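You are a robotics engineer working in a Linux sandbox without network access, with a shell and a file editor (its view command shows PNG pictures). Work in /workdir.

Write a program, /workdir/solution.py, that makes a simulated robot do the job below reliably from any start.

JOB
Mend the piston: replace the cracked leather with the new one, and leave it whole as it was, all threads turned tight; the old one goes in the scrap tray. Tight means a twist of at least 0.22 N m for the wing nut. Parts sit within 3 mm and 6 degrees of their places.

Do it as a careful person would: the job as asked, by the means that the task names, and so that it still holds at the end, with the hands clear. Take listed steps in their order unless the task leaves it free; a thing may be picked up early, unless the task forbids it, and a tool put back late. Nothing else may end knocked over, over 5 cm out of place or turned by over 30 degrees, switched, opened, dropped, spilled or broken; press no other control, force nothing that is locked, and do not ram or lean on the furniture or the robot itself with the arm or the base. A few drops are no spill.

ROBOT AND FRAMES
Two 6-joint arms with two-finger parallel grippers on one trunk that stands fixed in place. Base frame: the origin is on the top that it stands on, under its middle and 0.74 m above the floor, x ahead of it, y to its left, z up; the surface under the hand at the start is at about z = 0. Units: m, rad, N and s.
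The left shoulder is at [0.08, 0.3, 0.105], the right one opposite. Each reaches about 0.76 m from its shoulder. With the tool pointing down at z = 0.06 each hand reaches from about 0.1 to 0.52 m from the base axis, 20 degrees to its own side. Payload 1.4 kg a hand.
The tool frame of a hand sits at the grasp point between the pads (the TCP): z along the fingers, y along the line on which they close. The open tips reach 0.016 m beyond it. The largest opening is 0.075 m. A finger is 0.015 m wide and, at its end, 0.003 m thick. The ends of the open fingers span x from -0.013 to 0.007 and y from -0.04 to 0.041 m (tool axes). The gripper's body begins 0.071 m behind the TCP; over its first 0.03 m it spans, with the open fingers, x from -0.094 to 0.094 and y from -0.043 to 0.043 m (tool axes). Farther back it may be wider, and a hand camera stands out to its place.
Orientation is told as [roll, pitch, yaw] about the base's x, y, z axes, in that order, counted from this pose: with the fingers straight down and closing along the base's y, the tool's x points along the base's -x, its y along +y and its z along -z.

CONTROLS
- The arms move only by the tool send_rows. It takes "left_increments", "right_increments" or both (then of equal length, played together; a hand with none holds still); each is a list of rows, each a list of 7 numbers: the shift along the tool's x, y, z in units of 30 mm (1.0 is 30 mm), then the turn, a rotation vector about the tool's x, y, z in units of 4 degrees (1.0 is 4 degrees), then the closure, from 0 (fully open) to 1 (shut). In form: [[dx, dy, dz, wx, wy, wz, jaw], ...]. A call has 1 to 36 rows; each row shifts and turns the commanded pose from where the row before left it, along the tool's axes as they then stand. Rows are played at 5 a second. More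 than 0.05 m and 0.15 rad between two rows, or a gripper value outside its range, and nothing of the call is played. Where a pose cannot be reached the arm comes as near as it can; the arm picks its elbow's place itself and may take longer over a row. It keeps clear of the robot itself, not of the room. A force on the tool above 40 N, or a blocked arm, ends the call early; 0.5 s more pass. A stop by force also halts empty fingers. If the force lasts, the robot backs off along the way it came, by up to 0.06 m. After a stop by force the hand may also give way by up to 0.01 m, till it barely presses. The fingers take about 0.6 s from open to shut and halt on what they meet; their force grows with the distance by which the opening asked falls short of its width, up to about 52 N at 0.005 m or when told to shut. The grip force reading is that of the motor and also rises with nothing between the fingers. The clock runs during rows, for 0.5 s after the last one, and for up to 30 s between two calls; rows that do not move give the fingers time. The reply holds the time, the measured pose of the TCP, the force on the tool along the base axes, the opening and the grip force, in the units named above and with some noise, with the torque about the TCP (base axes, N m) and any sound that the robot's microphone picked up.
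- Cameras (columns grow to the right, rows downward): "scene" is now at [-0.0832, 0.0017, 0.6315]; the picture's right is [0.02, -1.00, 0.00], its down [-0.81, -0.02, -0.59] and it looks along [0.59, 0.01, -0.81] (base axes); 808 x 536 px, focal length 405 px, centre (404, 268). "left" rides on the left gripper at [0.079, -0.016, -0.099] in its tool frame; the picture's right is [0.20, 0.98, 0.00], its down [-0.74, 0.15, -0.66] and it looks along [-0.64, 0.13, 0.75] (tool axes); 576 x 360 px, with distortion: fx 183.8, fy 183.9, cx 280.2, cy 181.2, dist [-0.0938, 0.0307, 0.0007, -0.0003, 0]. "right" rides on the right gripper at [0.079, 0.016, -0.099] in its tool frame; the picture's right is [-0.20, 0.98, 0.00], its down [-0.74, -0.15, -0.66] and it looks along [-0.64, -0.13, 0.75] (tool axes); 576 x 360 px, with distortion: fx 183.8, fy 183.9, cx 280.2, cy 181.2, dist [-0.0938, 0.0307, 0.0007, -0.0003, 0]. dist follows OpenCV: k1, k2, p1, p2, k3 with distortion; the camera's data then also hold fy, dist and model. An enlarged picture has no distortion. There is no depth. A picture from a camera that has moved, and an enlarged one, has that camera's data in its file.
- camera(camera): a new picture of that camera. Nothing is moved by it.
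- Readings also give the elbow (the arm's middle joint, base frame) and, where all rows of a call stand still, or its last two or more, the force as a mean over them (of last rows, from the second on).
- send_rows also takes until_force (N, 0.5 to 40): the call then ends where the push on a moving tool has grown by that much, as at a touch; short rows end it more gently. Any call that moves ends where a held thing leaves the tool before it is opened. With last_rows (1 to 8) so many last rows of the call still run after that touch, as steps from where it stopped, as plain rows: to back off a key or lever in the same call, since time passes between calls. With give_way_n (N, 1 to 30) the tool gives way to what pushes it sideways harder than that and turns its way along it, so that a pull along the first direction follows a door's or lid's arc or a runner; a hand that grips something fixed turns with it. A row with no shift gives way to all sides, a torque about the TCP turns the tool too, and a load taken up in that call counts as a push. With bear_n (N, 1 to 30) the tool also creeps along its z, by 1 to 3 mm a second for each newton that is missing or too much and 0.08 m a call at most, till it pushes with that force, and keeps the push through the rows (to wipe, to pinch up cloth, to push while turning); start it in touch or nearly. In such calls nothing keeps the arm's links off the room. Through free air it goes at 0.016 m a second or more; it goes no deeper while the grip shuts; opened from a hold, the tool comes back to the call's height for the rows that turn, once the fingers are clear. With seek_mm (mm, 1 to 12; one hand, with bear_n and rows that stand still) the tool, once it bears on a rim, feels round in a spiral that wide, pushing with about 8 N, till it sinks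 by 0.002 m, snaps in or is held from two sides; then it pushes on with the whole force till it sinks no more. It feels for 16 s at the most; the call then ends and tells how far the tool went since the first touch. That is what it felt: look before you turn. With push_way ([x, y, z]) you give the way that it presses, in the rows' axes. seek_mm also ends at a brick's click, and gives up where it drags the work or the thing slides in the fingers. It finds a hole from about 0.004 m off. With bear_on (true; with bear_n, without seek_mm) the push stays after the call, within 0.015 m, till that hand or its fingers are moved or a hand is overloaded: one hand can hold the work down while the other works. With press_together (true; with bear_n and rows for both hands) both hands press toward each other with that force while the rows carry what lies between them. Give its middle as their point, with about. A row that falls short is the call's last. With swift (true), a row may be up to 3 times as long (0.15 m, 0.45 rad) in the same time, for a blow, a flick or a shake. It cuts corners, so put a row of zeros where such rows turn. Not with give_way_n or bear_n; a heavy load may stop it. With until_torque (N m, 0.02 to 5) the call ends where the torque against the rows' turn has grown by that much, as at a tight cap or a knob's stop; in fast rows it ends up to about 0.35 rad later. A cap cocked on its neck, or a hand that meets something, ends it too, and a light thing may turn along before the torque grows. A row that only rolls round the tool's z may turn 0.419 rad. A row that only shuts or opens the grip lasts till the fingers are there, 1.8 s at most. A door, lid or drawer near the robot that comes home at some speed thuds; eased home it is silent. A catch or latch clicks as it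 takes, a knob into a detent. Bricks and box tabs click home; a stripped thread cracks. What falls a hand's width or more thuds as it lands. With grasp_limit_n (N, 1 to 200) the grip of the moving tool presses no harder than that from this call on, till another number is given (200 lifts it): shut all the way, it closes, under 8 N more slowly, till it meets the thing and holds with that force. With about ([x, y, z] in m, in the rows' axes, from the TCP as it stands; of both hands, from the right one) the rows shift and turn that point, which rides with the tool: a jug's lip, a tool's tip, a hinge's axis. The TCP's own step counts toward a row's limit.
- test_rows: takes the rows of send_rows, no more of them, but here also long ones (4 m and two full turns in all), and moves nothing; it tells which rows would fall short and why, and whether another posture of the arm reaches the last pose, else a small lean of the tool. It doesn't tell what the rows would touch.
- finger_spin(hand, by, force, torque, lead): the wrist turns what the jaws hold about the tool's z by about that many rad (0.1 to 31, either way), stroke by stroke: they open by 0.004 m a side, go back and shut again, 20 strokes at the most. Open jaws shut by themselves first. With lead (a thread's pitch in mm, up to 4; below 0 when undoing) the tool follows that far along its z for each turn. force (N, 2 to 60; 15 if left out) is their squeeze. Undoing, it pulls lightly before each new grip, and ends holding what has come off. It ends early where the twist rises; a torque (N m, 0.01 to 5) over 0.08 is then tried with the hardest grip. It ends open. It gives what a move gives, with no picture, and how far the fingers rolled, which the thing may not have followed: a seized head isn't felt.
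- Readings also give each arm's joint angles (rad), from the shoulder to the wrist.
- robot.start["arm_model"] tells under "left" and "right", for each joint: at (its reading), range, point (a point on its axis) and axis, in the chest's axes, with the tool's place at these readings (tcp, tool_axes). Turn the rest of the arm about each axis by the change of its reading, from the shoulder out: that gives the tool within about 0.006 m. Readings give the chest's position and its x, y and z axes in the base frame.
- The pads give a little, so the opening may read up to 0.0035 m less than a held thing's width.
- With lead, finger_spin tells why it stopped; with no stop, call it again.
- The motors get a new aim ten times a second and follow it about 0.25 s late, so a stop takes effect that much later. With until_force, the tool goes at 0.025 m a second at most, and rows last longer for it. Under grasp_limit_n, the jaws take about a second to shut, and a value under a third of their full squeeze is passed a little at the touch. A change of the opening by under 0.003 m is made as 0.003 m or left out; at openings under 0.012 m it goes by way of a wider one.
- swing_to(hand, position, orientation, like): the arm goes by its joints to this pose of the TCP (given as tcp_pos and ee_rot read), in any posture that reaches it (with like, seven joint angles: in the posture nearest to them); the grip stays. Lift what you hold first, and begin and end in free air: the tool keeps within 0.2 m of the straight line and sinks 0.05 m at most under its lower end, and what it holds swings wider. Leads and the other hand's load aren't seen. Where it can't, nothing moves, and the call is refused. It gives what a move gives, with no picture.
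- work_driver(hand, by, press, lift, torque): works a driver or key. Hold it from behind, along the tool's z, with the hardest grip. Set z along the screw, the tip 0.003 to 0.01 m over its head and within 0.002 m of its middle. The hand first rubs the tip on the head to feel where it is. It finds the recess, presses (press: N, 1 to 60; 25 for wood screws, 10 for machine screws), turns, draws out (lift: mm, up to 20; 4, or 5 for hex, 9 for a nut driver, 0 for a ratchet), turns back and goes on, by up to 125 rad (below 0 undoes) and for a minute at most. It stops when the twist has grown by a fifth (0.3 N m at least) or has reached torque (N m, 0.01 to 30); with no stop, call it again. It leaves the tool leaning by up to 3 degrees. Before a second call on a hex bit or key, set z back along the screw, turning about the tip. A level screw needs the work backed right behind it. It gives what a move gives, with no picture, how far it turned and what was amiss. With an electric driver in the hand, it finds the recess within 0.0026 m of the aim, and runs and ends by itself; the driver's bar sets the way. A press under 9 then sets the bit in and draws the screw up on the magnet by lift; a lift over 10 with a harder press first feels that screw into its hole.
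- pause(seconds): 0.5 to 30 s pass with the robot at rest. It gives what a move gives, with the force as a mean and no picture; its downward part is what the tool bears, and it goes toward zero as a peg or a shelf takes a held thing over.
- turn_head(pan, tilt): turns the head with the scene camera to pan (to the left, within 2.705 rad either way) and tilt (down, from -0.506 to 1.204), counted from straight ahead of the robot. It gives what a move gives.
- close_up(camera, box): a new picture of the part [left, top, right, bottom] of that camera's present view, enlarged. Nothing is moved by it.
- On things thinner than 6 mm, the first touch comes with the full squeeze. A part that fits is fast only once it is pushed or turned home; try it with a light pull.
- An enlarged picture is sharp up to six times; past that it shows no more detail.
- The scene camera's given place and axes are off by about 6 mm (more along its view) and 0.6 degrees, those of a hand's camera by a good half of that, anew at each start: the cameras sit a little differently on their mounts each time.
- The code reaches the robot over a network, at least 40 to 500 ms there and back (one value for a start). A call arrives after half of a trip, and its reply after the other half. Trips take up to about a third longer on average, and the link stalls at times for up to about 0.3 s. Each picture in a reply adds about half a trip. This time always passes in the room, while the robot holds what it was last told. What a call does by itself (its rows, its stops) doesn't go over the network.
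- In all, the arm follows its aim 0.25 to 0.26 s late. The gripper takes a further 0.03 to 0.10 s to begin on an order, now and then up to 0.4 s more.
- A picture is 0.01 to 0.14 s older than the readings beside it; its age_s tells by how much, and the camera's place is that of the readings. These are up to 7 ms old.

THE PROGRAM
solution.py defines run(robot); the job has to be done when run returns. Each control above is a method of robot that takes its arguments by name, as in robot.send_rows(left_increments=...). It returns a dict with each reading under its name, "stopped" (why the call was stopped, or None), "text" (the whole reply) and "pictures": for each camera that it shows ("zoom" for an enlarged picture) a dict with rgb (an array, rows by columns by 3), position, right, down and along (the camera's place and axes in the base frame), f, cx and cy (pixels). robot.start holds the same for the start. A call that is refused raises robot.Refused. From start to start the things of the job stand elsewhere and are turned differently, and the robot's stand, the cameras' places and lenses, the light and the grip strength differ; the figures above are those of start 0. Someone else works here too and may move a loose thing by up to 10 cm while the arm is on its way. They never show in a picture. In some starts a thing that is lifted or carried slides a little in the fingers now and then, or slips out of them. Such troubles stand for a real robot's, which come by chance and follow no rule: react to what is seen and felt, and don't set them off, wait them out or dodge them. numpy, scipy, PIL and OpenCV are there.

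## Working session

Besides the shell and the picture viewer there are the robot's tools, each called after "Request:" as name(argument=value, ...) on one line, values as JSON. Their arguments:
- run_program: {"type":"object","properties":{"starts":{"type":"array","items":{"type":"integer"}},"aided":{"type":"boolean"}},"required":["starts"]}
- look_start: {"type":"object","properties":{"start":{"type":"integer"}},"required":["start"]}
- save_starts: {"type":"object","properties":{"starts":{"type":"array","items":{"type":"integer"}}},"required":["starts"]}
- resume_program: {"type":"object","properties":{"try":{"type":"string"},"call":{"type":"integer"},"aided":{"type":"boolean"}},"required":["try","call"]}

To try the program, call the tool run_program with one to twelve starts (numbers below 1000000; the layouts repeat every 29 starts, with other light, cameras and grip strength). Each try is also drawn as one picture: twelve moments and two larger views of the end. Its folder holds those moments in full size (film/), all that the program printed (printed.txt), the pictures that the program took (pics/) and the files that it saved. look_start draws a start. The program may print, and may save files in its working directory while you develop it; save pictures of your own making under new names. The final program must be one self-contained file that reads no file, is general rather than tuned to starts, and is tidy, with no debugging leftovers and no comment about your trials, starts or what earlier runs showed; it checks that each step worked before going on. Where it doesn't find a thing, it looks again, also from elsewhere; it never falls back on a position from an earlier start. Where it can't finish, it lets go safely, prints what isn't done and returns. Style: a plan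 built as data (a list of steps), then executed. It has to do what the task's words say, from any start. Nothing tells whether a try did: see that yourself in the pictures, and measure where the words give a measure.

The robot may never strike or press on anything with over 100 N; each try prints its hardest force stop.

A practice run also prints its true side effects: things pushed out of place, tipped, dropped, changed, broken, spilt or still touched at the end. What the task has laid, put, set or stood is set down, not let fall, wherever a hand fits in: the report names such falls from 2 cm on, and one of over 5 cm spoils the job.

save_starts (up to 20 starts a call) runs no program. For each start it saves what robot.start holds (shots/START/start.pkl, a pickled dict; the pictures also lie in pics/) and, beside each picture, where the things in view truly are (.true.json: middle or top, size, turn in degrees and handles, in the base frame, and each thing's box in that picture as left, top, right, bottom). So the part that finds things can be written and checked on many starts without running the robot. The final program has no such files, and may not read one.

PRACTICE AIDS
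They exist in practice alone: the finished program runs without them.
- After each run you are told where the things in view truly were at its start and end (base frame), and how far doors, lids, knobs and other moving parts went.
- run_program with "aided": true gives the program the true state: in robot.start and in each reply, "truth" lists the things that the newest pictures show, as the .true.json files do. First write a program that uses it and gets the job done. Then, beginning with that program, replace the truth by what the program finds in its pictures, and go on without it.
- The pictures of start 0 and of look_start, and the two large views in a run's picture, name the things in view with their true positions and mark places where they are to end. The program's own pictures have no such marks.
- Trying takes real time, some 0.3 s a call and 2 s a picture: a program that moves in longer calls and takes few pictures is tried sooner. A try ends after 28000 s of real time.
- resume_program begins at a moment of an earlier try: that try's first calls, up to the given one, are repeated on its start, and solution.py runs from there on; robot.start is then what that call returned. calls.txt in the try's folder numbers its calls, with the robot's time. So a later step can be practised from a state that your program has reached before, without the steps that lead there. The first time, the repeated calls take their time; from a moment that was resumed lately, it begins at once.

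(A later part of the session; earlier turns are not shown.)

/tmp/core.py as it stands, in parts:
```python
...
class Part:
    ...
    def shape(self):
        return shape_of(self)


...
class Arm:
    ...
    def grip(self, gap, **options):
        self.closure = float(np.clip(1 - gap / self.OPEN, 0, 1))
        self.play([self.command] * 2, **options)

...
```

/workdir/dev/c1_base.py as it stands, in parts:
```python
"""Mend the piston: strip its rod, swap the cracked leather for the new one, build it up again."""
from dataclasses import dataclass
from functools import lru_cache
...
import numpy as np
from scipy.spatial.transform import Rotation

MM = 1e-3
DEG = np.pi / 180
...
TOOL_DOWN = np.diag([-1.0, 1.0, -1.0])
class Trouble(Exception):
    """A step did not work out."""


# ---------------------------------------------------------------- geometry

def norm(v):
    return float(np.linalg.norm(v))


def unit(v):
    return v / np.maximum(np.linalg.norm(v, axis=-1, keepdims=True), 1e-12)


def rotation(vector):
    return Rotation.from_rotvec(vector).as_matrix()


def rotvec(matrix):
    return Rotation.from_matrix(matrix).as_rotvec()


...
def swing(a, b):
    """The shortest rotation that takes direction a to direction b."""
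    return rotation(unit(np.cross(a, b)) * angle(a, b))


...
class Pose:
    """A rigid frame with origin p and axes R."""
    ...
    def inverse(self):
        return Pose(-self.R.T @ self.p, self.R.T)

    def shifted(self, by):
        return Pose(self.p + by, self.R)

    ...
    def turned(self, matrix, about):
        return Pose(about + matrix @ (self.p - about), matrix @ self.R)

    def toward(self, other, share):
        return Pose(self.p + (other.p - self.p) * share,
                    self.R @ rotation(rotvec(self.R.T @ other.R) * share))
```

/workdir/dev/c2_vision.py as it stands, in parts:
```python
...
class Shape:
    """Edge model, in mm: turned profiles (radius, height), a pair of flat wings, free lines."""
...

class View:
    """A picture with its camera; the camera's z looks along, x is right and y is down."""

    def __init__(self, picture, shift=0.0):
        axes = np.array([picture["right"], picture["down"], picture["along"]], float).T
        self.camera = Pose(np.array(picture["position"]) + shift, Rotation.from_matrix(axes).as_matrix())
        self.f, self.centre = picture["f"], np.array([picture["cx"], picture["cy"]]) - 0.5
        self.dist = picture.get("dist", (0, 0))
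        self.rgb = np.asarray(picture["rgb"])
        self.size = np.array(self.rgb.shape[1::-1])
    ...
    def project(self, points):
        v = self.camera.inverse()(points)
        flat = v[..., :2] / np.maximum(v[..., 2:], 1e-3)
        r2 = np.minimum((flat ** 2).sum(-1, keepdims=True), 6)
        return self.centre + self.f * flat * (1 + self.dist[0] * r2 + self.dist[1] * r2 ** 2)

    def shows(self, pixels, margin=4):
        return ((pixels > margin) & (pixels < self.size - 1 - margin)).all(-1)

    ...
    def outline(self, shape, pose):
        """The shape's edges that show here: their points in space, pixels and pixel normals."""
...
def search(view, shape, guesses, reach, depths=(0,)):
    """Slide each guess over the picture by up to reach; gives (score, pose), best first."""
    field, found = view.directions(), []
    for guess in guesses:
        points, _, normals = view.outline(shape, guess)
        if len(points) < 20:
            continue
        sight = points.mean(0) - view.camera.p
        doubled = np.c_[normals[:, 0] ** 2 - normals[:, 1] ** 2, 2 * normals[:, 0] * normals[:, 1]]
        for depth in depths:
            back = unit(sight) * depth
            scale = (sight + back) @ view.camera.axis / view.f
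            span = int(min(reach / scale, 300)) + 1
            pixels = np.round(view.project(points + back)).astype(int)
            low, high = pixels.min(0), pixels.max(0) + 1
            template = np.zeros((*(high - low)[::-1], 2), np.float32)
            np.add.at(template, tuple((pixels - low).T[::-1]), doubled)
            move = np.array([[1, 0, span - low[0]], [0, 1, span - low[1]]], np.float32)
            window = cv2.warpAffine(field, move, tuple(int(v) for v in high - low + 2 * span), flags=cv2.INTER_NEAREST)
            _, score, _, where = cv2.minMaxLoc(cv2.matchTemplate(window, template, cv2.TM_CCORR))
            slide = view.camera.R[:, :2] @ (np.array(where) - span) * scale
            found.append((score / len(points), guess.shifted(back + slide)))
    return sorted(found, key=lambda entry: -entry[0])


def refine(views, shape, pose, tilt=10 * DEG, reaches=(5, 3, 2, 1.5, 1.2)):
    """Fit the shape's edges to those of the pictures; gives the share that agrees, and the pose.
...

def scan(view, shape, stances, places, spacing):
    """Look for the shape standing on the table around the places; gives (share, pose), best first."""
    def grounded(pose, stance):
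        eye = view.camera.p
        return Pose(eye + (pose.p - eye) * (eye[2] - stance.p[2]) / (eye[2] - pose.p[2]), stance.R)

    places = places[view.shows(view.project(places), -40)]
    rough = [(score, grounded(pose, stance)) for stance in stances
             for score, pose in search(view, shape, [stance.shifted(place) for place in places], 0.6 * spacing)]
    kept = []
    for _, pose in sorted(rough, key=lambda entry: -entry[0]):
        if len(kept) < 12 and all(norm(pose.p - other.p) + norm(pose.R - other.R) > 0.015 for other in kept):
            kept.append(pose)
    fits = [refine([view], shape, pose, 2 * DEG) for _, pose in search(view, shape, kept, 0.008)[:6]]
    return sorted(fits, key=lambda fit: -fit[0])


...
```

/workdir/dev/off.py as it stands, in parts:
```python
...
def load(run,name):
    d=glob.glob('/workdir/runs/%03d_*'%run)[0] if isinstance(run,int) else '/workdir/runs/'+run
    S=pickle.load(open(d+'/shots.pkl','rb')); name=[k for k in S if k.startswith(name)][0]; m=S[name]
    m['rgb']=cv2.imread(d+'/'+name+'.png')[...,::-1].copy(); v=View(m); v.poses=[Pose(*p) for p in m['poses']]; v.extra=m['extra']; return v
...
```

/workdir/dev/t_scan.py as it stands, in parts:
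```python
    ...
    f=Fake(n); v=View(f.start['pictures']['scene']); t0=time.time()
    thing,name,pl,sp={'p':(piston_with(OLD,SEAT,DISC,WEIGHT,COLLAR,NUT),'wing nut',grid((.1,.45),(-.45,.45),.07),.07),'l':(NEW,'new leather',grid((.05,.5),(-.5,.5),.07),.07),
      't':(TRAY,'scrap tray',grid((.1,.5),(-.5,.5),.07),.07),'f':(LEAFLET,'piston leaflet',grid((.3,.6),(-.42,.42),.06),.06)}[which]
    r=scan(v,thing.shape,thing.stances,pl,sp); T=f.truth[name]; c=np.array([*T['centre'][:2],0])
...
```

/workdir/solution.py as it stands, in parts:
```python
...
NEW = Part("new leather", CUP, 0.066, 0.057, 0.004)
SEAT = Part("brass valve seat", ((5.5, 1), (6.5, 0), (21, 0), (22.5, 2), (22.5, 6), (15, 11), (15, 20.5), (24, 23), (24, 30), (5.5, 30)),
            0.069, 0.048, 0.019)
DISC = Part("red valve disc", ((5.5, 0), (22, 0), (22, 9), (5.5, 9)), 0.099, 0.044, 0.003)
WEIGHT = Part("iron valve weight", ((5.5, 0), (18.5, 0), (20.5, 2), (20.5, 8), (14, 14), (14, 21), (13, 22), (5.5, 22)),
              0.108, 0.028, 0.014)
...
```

```bash
cd /workdir/dev; python3 - <<'E'
s=open('c2_vision.py').read()
s=s.replace('''class View:
    """A picture''','''class Squeezed(Shape):
    """A turned shape that is pressed flatter along its y."""

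    def __init__(self, profiles, ratio):
        super().__init__(profiles)
        self.round, self.scale = False, np.array([1, ratio, 1])

    def edges(self, eye):
        points, tangents = super().edges(eye / self.scale)
        return points * self.scale, unit(tangents * self.scale)


class View:
    """A picture''')
i=s.index('def scan(')
s=s[:i]+'''def grounded(view, pose, stance):
    """The pose, moved along the line of sight till it has the stance on the table."""
    eye = view.camera.p
    return Pose(eye + (pose.p - eye) * (eye[2] - stance.p[2]) / (eye[2] - pose.p[2]), stance.R)


def scan(view, shape, stances, middle, reach, spacing=0.06):
    """Where the shape may stand on the table around a point; gives poses, the likeliest first."""
    steps = np.linspace(-reach, reach, 2 * int(np.ceil(reach / spacing)) + 1)
    places = np.array([(middle[0] + x, middle[1] + y, 0) for x in steps for y in steps])
    places = places[view.shows(view.project(places))]
    rough = [(score, grounded(view, pose, stance)) for stance in stances
             for score, pose in search(view, shape, [stance.shifted(place) for place in places], 0.6 * spacing)]
    kept = []
    for _, pose in sorted(rough, key=lambda entry: -entry[0]):
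        if len(kept) < 12 and all(norm(pose.p - other.p) + norm(pose.R - other.R) > 0.015 for other in kept):
            kept.append(pose)
    fits = [refine([view], shape, pose, 2 * DEG) for _, pose in search(view, shape, kept, 0.008)[:6]]
    return [pose for share, pose in sorted(fits, key=lambda fit: -fit[0]) if share > 0.4]


class Camera:
    """One of the robot's cameras; shift tells how far it sits from where it is said to be."""

    def __init__(self, robot, name):
        self.robot, self.name = robot, name
        self.whole = View(robot.start["pictures"][name])
        self.shift = np.zeros(3)

    def zoom(self, points, margin):
        """An enlarged picture that holds these points, with a margin (m) around them."""
        whole = self.whole
        pad = margin * whole.f / np.linalg.norm(points - whole.camera.p, axis=1).min()
        pixels = whole.project(points)
        low, high = np.clip([pixels.min(0) - pad, pixels.max(0) + pad], 0, whole.size)
        half = whole.size / 2 * np.clip(((high - low) / whole.size).max(), 1 / 6, 0.9)
        middle = np.clip((low + high) / 2, half, whole.size - half)
        box = [int(round(v)) for v in (*(middle - half), *(middle + half))]
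        return View(self.robot.close_up(camera=self.name, box=box)["pictures"]["zoom"], self.shift)


'''
s=s.replace('''        points, _, normals = view.outline(shape, guess)
        if len(points) < 20:
            continue''','''        points, _, normals = view.outline(shape, guess)
        if len(points) < max(20, len(shape.fixed) / 10):
            continue''')
open('c2_vision.py','w').write(s)
E
cat > c3_parts.py <<'E'
# ---------------------------------------------------------------- the things

@dataclass(frozen=True)
class Grip:
    """How a part is held. Heights count from its foot, sideways offsets from its axis."""
    width: float                # the opening while it is held
    tips: float                 # height of the fingertips
    opening: float              # before and after
    force: float = 40
    shut: float = 0.0           # the opening that is asked for
    aside: float = 0.0
    tilt: float = 20 * DEG


def balls(points, radius):
    return np.c_[points, np.full(len(points), radius)]


def column(foot, radius, height):
    return balls(np.linspace(foot, foot + Z * height, int(height / radius) + 2), radius)


class Thing:
    """Something to look for and keep clear of; turns lists the ways it may stand, about the vertical."""

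    def __init__(self, name, shape, turns=(0,), bulk=np.zeros((0, 4))):
        self.name, self.shape = name, shape
        self.points = shape.fixed[::max(1, len(shape.fixed) // 120), :3] * MM
        self.height = shape.fixed[:, 2].max() * MM
        self.bulk = np.vstack([balls(self.points, 0.001), bulk])
        self.stances = [Pose(R=rotation(Z * turn * DEG)) for turn in turns]

    def bulk_at(self, pose):
        return np.c_[pose(self.bulk[:, :3]), self.bulk[:, 3]]


class Part(Thing):
    """A turned part: its sections as (radius, height) in mm, and the height of its foot on the rod."""

    def __init__(self, name, profiles, seat, grip, weight=0.0, wing=None):
        step = min(1.2, np.vstack(profiles)[:, 0].max() / 16)
        super().__init__(name, Shape(profiles, wing, step=step), range(0, 180, 12) if wing else (0,))
        self.profiles, self.seat, self.grip, self.weight = profiles, seat, grip, weight
        self.gripped = Squeezed(profiles, grip.shut / 0.057) if grip.shut else self.shape


CUP = np.array([(5.5, 0), (25.3, 0), (27.5, 2.3), (28.5, 15), (25.5, 15), (24, 3.3), (5.5, 3.3)])
SPOOL = np.array([(5.5, 1), (6.5, 0), (21, 0), (22.5, 2), (22.5, 6), (15, 11), (15, 20.5), (24, 23), (24, 30), (5.5, 30)])
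OLD = Part("cracked leather", [CUP], 0.066, Grip(0.053, 0.004, 0.075, shut=0.053))
NEW = Part("new leather", [CUP], 0.066, Grip(0.0036, 0.007, 0.024, aside=0.0265, tilt=35 * DEG))
SEAT = Part("valve seat", [SPOOL], 0.069, Grip(0.047, 0.019, 0.072, force=50), weight=3.0)
PAIR = Part("valve seat in the cracked leather", [CUP, SPOOL + [0, 3]], 0.066, replace(SEAT.grip, tips=0.022), weight=3.1)
DISC = Part("valve disc", [[(5.5, 0), (22, 0), (22, 9), (5.5, 9)]], 0.099, Grip(0.041, 0.003, 0.068, force=30))
WEIGHT = Part("valve weight", [[(5.5, 0), (18.5, 0), (20.5, 2), (20.5, 8), (14, 14), (14, 21), (13, 22), (5.5, 22)]],
              0.108, Grip(0.027, 0.014, 0.055), weight=1.3)
COLLAR = Part("collar", [[(5.5, 0), (9.8, 0), (10.5, 0.7), (10.5, 11.3), (9.8, 12), (5.5, 12)]], 0.130, Grip(0.020, 0.003, 0.048))
NUT = Part("wing nut", [[(5.25, 0), (12, 0), (9.5, 13), (5.25, 13)]], 0.142, Grip(0.023, 0.002, 0.052),
           wing=[(11.3, 4), (24, 11.5), (25, 22), (18.5, 24), (9.5, 13)])

ROD = [(0, 57.5), (24, 57.5), (24, 66), (5, 66), (5, 135), (5, 148.5), (4, 149), (4, 152), (0, 152)]
ROD_TOP = 0.152
PITCH = 0.0015
VISE = np.vstack([column(Z * 0.02, 0.04, 0), column(Z * 0.06, 0.006, 0.09),
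                  balls([(0.062 * np.cos(t), 0.062 * np.sin(t), 0) for t in np.arange(0, 6.3, 0.2)], 0.008)])


@lru_cache(None)
def piston_with(*parts):
    """The rod with these parts on it; only what is round is looked for."""
    profiles = [np.array(profile) + [0, part.seat / MM] for part in parts for profile in part.profiles]
    return Thing("piston", Shape([ROD] + profiles), bulk=np.vstack([VISE] + [column(Z * 0.157, 0.025, 0)] * (NUT in parts)))


TRAY = Thing("scrap tray", Shape(lines=[[(x * s, y * s, 23) for x, y in (
    (-70, 38), (-66.5, 46.5), (-58, 50), (58, 50), (66.5, 46.5), (70, 38), (70, -38))] for s in (-1, 1)], step=2),
    turns=range(0, 180, 9))
TRAY_INSIDE = np.array([0.067, 0.047])
TRAY_FLOOR = 0.004
LEAFLET = Thing("leaflet", Shape(lines=[[(0, -210, 2), (0, 210, 2), (152, 210, 265), (152, -210, 265), (0, -210, 2)]], step=8),
                turns=range(-32, 33, 4),
                bulk=balls([(0.008 + 0.152 * up, y, 0.265 * up) for up in np.linspace(0, 1, 16) for y in np.linspace(-0.2, 0.2, 21)], 0.012))
FINGERS = Thing("fingers", Shape(lines=[[(6.1, s * 45.4, -13), (7.4, s * 39.1, 12.3), (7.4, s * 37.5, 12.3), (-4.2, s * 37.7, 13.7),
                                         (-16, s * 37.5, -0.4)] for s in (-1, 1)], step=0.4))
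TIP = np.array([0.0015, 0, 0.013])      # between the fingertips, in the tool's frame
SURE = 0.45                             # the share of a thing's edges that has to agree with the picture


E
sed -i 's/from dataclasses import dataclass/from dataclasses import dataclass, replace/; s/^from scipy.spatial.transform import Rotation/from scipy.spatial.distance import cdist\nfrom scipy.spatial.transform import Rotation/' c1_base.py
cat > c4_arm.py <<'E'
# ---------------------------------------------------------------- moving

def hand_axes(heading, tilt=0.0, up=Z):
    """Tool axes with the fingers down, leaning toward the heading, and the camera behind them."""
    return swing(Z, up) @ rotation(Z * heading) @ rotation(-Y * tilt) @ TOOL_DOWN


def gripping(pose, grip, heading):
    """The tool's pose for this grip on a part at this pose; its upper end counts as its top."""
    R = hand_axes(heading, grip.tilt, pose.axis)
    return Pose(pose([0, 0, grip.tips]) - R @ (TIP + Y * grip.aside), R)


class Arm:
    """One arm with its gripper and hand camera. All poses are in the frame of its own readings."""
    JOINTS = [0, 1, 3, 4, 5, 6]
    FRICTION = np.array([5, 11, 11, 9, 8, 6]) * 1e-3    # how far each joint trails its command, rad
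    STIFFNESS = np.array([80, 80, 80, 10, 10, 10])      # N m per rad
    OPEN = 0.075
    FINGER = np.array([(1, 2, 9, 6), (-3, 7, -8, 11), (-6, 16, -30, 19), (-8, 28, -58, 29)]) * MM
    BODY = np.array([(0, -50, -90, 40), (0, 0, -90, 40), (0, 50, -90, 40), (0, 0, -130, 40), (0, 0, -170, 40), (50, 0, -110, 20)]) * MM

    def __init__(self, robot, side):
        self.robot, self.side = robot, side
        start = robot.start
        model, chest = start["arm_model"][side], np.array(start["chest position"])
        self.rest, self.range = np.array(model["at"])[self.JOINTS], np.array(model["range"])[self.JOINTS]
        self.pivots, self.axes = np.array(model["point"])[self.JOINTS] + chest, unit(np.array(model["axis"])[self.JOINTS])
        self.rest_pose = Pose(model["tcp"] + chest, Rotation.from_matrix(np.array(model["tool_axes"]).T).as_matrix())
        self.base = self.pivots[0] * [1, 1, 0]
        self.outward = np.sign(self.base[1])
        self.part = self.held = None    # what it holds, and that part's pose in the tool's frame
        self.read(start)
        self.command, self.adrift = self.pose, False
        self.closure, self.opening = 0.0, self.OPEN
        self.camera = Camera(robot, side)
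        self.mount = self.pose.inverse() @ self.camera.whole.camera
        self.mount_error = np.zeros(3)

    def read(self, reply):
        side = self.side
        self.pose = Pose(reply[f"{side}_tcp_pos"], Rotation.from_euler("xyz", reply[f"{side}_ee_rot"]).as_matrix() @ TOOL_DOWN)
        self.joints = self.solve(self.pose, np.array(reply[f"{side}_joint angles"])[self.JOINTS])
        self.torque = np.array(reply[f"{side}_wrist_torque"])
        self.gap = reply[f"{side}_finger_gap"]

    def zoom(self, points, margin):
        self.camera.whole.camera = self.pose @ self.mount.shifted(self.mount_error)
        self.camera.shift = self.pose.R @ self.mount_error
        return self.camera.zoom(points, margin)

    def bearing(self, point):
        return float(np.arctan2(*(point - self.base)[1::-1]))

    def forward(self, joints):
        """The tool's pose at these joint angles, its Jacobian, and the joints' places."""
        frame, pivots, axes = Pose(), [], []
        turns = Rotation.from_rotvec(self.axes * (joints - self.rest)[:, None]).as_matrix()
        for pivot, axis, turn in zip(self.pivots, self.axes, turns):
            pivots.append(frame(pivot))
            axes.append(frame.R @ axis)
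            frame = frame @ Pose(pivot - turn @ pivot, turn)
        pose = frame @ self.rest_pose
        return pose, np.c_[np.cross(axes, pose.p - np.array(pivots)), axes].T, pivots

    def solve(self, pose, joints=None):
        """The joint angles for a pose, near the given ones; NaN where there are none."""
        if joints is None:
            joints = self.rest + np.eye(6)[0] * self.axes[0, 2] * self.bearing(pose([0, 0, -0.1]))
        for _ in range(25):
            now, jacobian, _ = self.forward(joints)
            error = np.r_[pose.p - now.p, rotvec(pose.R @ now.R.T)]
            if norm(error) < 1e-5:
                return joints
            step = np.linalg.solve(jacobian.T @ jacobian + 1e-6 * np.eye(6), jacobian.T @ error)
            joints = joints + step / max(1, abs(step).max() / 0.4)
        return joints * np.nan

    def sag(self, joints):
        """The lead that the joints need to bear what the hand holds."""
        if not self.part:
            return np.zeros(6)
        pose, jacobian, _ = self.forward(joints)
        return jacobian.T @ np.r_[Z, np.cross(pose.R @ TIP, Z)] * self.part.weight / self.STIFFNESS

    def slack(self, joints):
        """How far the joint that is nearest to its end stays from it."""
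        if np.isnan(joints).any():
            return -1.0
        joints = joints + self.sag(joints)
        return float(np.minimum(joints - self.range[:, 0], self.range[:, 1] - joints).min())

    def within_reach(self, pose):
        """The pose, leant outward about the fingertips as far as the wrist needs it."""
        axis = unit(np.cross(pose.p - self.base, Z))
        for lean in np.r_[0:10, 10:50:4] * DEG:
            leant = pose.turned(rotation(axis * lean), pose(TIP / 2))
            if self.slack(self.solve(leant)) > 0.03:
                return leant
        raise Trouble("a pose is out of reach")

    def bulk(self, joints, gap):
        """Balls that cover the hand, what it holds and the forearm."""
        pose, _, pivots = self.forward(joints)
        finger = self.FINGER + [0, gap / 2, 0, 0]
        hand = np.vstack([finger, finger * [1, -1, 1, 1], self.BODY, [*self.mount.p, 0.024]]
                         + ([self.part.bulk_at(self.held)[::3]] if self.part else []))
        return np.vstack([np.c_[pose(hand[:, :3]), hand[:, 3]], balls([*np.linspace(pivots[2], pivots[3], 6), pivots[4]], 0.04)])

    def room(self, joints, gap, obstacles, floor=0.0):
        """How far the arm stays from the obstacles and from the table."""
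        own = self.bulk(joints, gap)
        return float((np.minimum((cdist(own[:, :3], obstacles[:, :3]) - obstacles[:, 3]).min(1), own[:, 2] - floor) - own[:, 3]).min())

    def play(self, commands, **options):
        """Play commanded poses as rows."""
        poses = [self.command]
        for command in commands:
            start = poses[-1]
            n = int(max(norm(command.p - start.p) / 0.048, norm(rotvec(start.R.T @ command.R)) / 0.148)) + 1
            poses += [start.toward(command, k / n) for k in range(1, n + 1)]
        for first in range(0, len(poses) - 1, 36):
            batch = poses[first:first + 37]
            steps = [a.inverse() @ b for a, b in zip(batch, batch[1:])]
            rows = [[float(v) for v in (*step.p / 0.03, *rotvec(step.R) / (4 * DEG), self.closure)] for step in steps]
            reply = self.robot.send_rows(**{f"{self.side}_increments": rows}, **options)
            self.read(reply)
            self.command = batch[-1]
            if reply["stopped"] or "out of reach" in reply["text"]:
                self.command, self.adrift = self.pose, True
                raise Stopped(reply["stopped"] or "the arm fell short")

    def resync(self):
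        """After a stop, give the command a known pose again. The hand has to be in free air."""
        if self.adrift:
            pose, like = self.pose, np.zeros(7)
            like[self.JOINTS] = self.joints
            self.read(self.robot.swing_to(hand=self.side, position=pose.p.tolist(), like=like.tolist(),
                                          orientation=Rotation.from_matrix(pose.R @ TOOL_DOWN).as_euler("xyz").tolist()))
            self.command, self.adrift = pose, False

    def follow(self, path):
        """Go through the joint angles, leading each joint by its friction and its load."""
        leads = [self.sag(joints) + self.FRICTION * np.clip((joints - before) / 1e-3, -1, 1)
                 for before, joints in zip([self.joints] + path, path)]
        commands = [self.forward(np.clip(joints + lead, self.range[:, 0] + 0.002, self.range[:, 1] - 0.002))[0]
                    for joints, lead in zip(path, leads)]
        self.play(commands + commands[-1:])

    def line(self, goals, joints, step=0.02):
        """Joint angles along straight lines through the goals."""
        path, start = [], self.forward(joints)[0]
        for goal in goals:
            n = int(max(norm(goal.p - start.p) / step, norm(rotvec(start.R.T @ goal.R)) / 0.14)) + 1
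            for k in range(1, n + 1):
                joints = self.solve(start.toward(goal, k / n), joints)
                if self.slack(joints) < -0.1:
                    raise Trouble("a pose is out of reach")
                path.append(joints)
            start = goal
        return path

    def move(self, *goals, step=0.005):
        self.follow(self.line(goals, self.joints, step))

    def route(self, goal, height):
        """Joint angles that rise to the height, swing over and sink to the goal."""
        first, last = [self.within_reach(pose.shifted(Z * (height - pose.p[2]))) if pose.p[2] < height else pose
                       for pose in (self.pose, goal)]
        rise, over = self.line([first], self.joints), self.solve(last)
        if self.slack(over) < 0:
            raise Trouble("a pose is out of reach")
        n = int(max(norm(last.p - first.p) / 0.02, abs(over - rise[-1]).max() / 0.1)) + 1
        return rise + list(np.linspace(rise[-1], over, n + 1)[1:]) + self.line([goal], over)

    def open(self, opening=None):
        """Open the fingers; by default as far as they were before they shut."""
        self.opening = opening or self.opening
        self.closure, self.part = 1 - self.opening / self.OPEN, None
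        self.play([self.command] * 2)

    def shut(self, grip):
        self.closure = 1 - grip.shut / self.OPEN
        self.play([self.command] * 2, grasp_limit_n=grip.force)
        if abs(self.gap - grip.width) > min(0.004, 0.6 * grip.width):
            raise Trouble("the fingers did not close on the part")


E
python3 - <<'E'
s=open('/workdir/dev/c1_base.py').read()
s=s.replace('''    """A step did not work out."""
''','''    """A step did not work out."""


class Stopped(Trouble):
    """The robot ended a move early."""
''')
open('/workdir/dev/c1_base.py','w').write(s)
E
```

```text
(no output)
```

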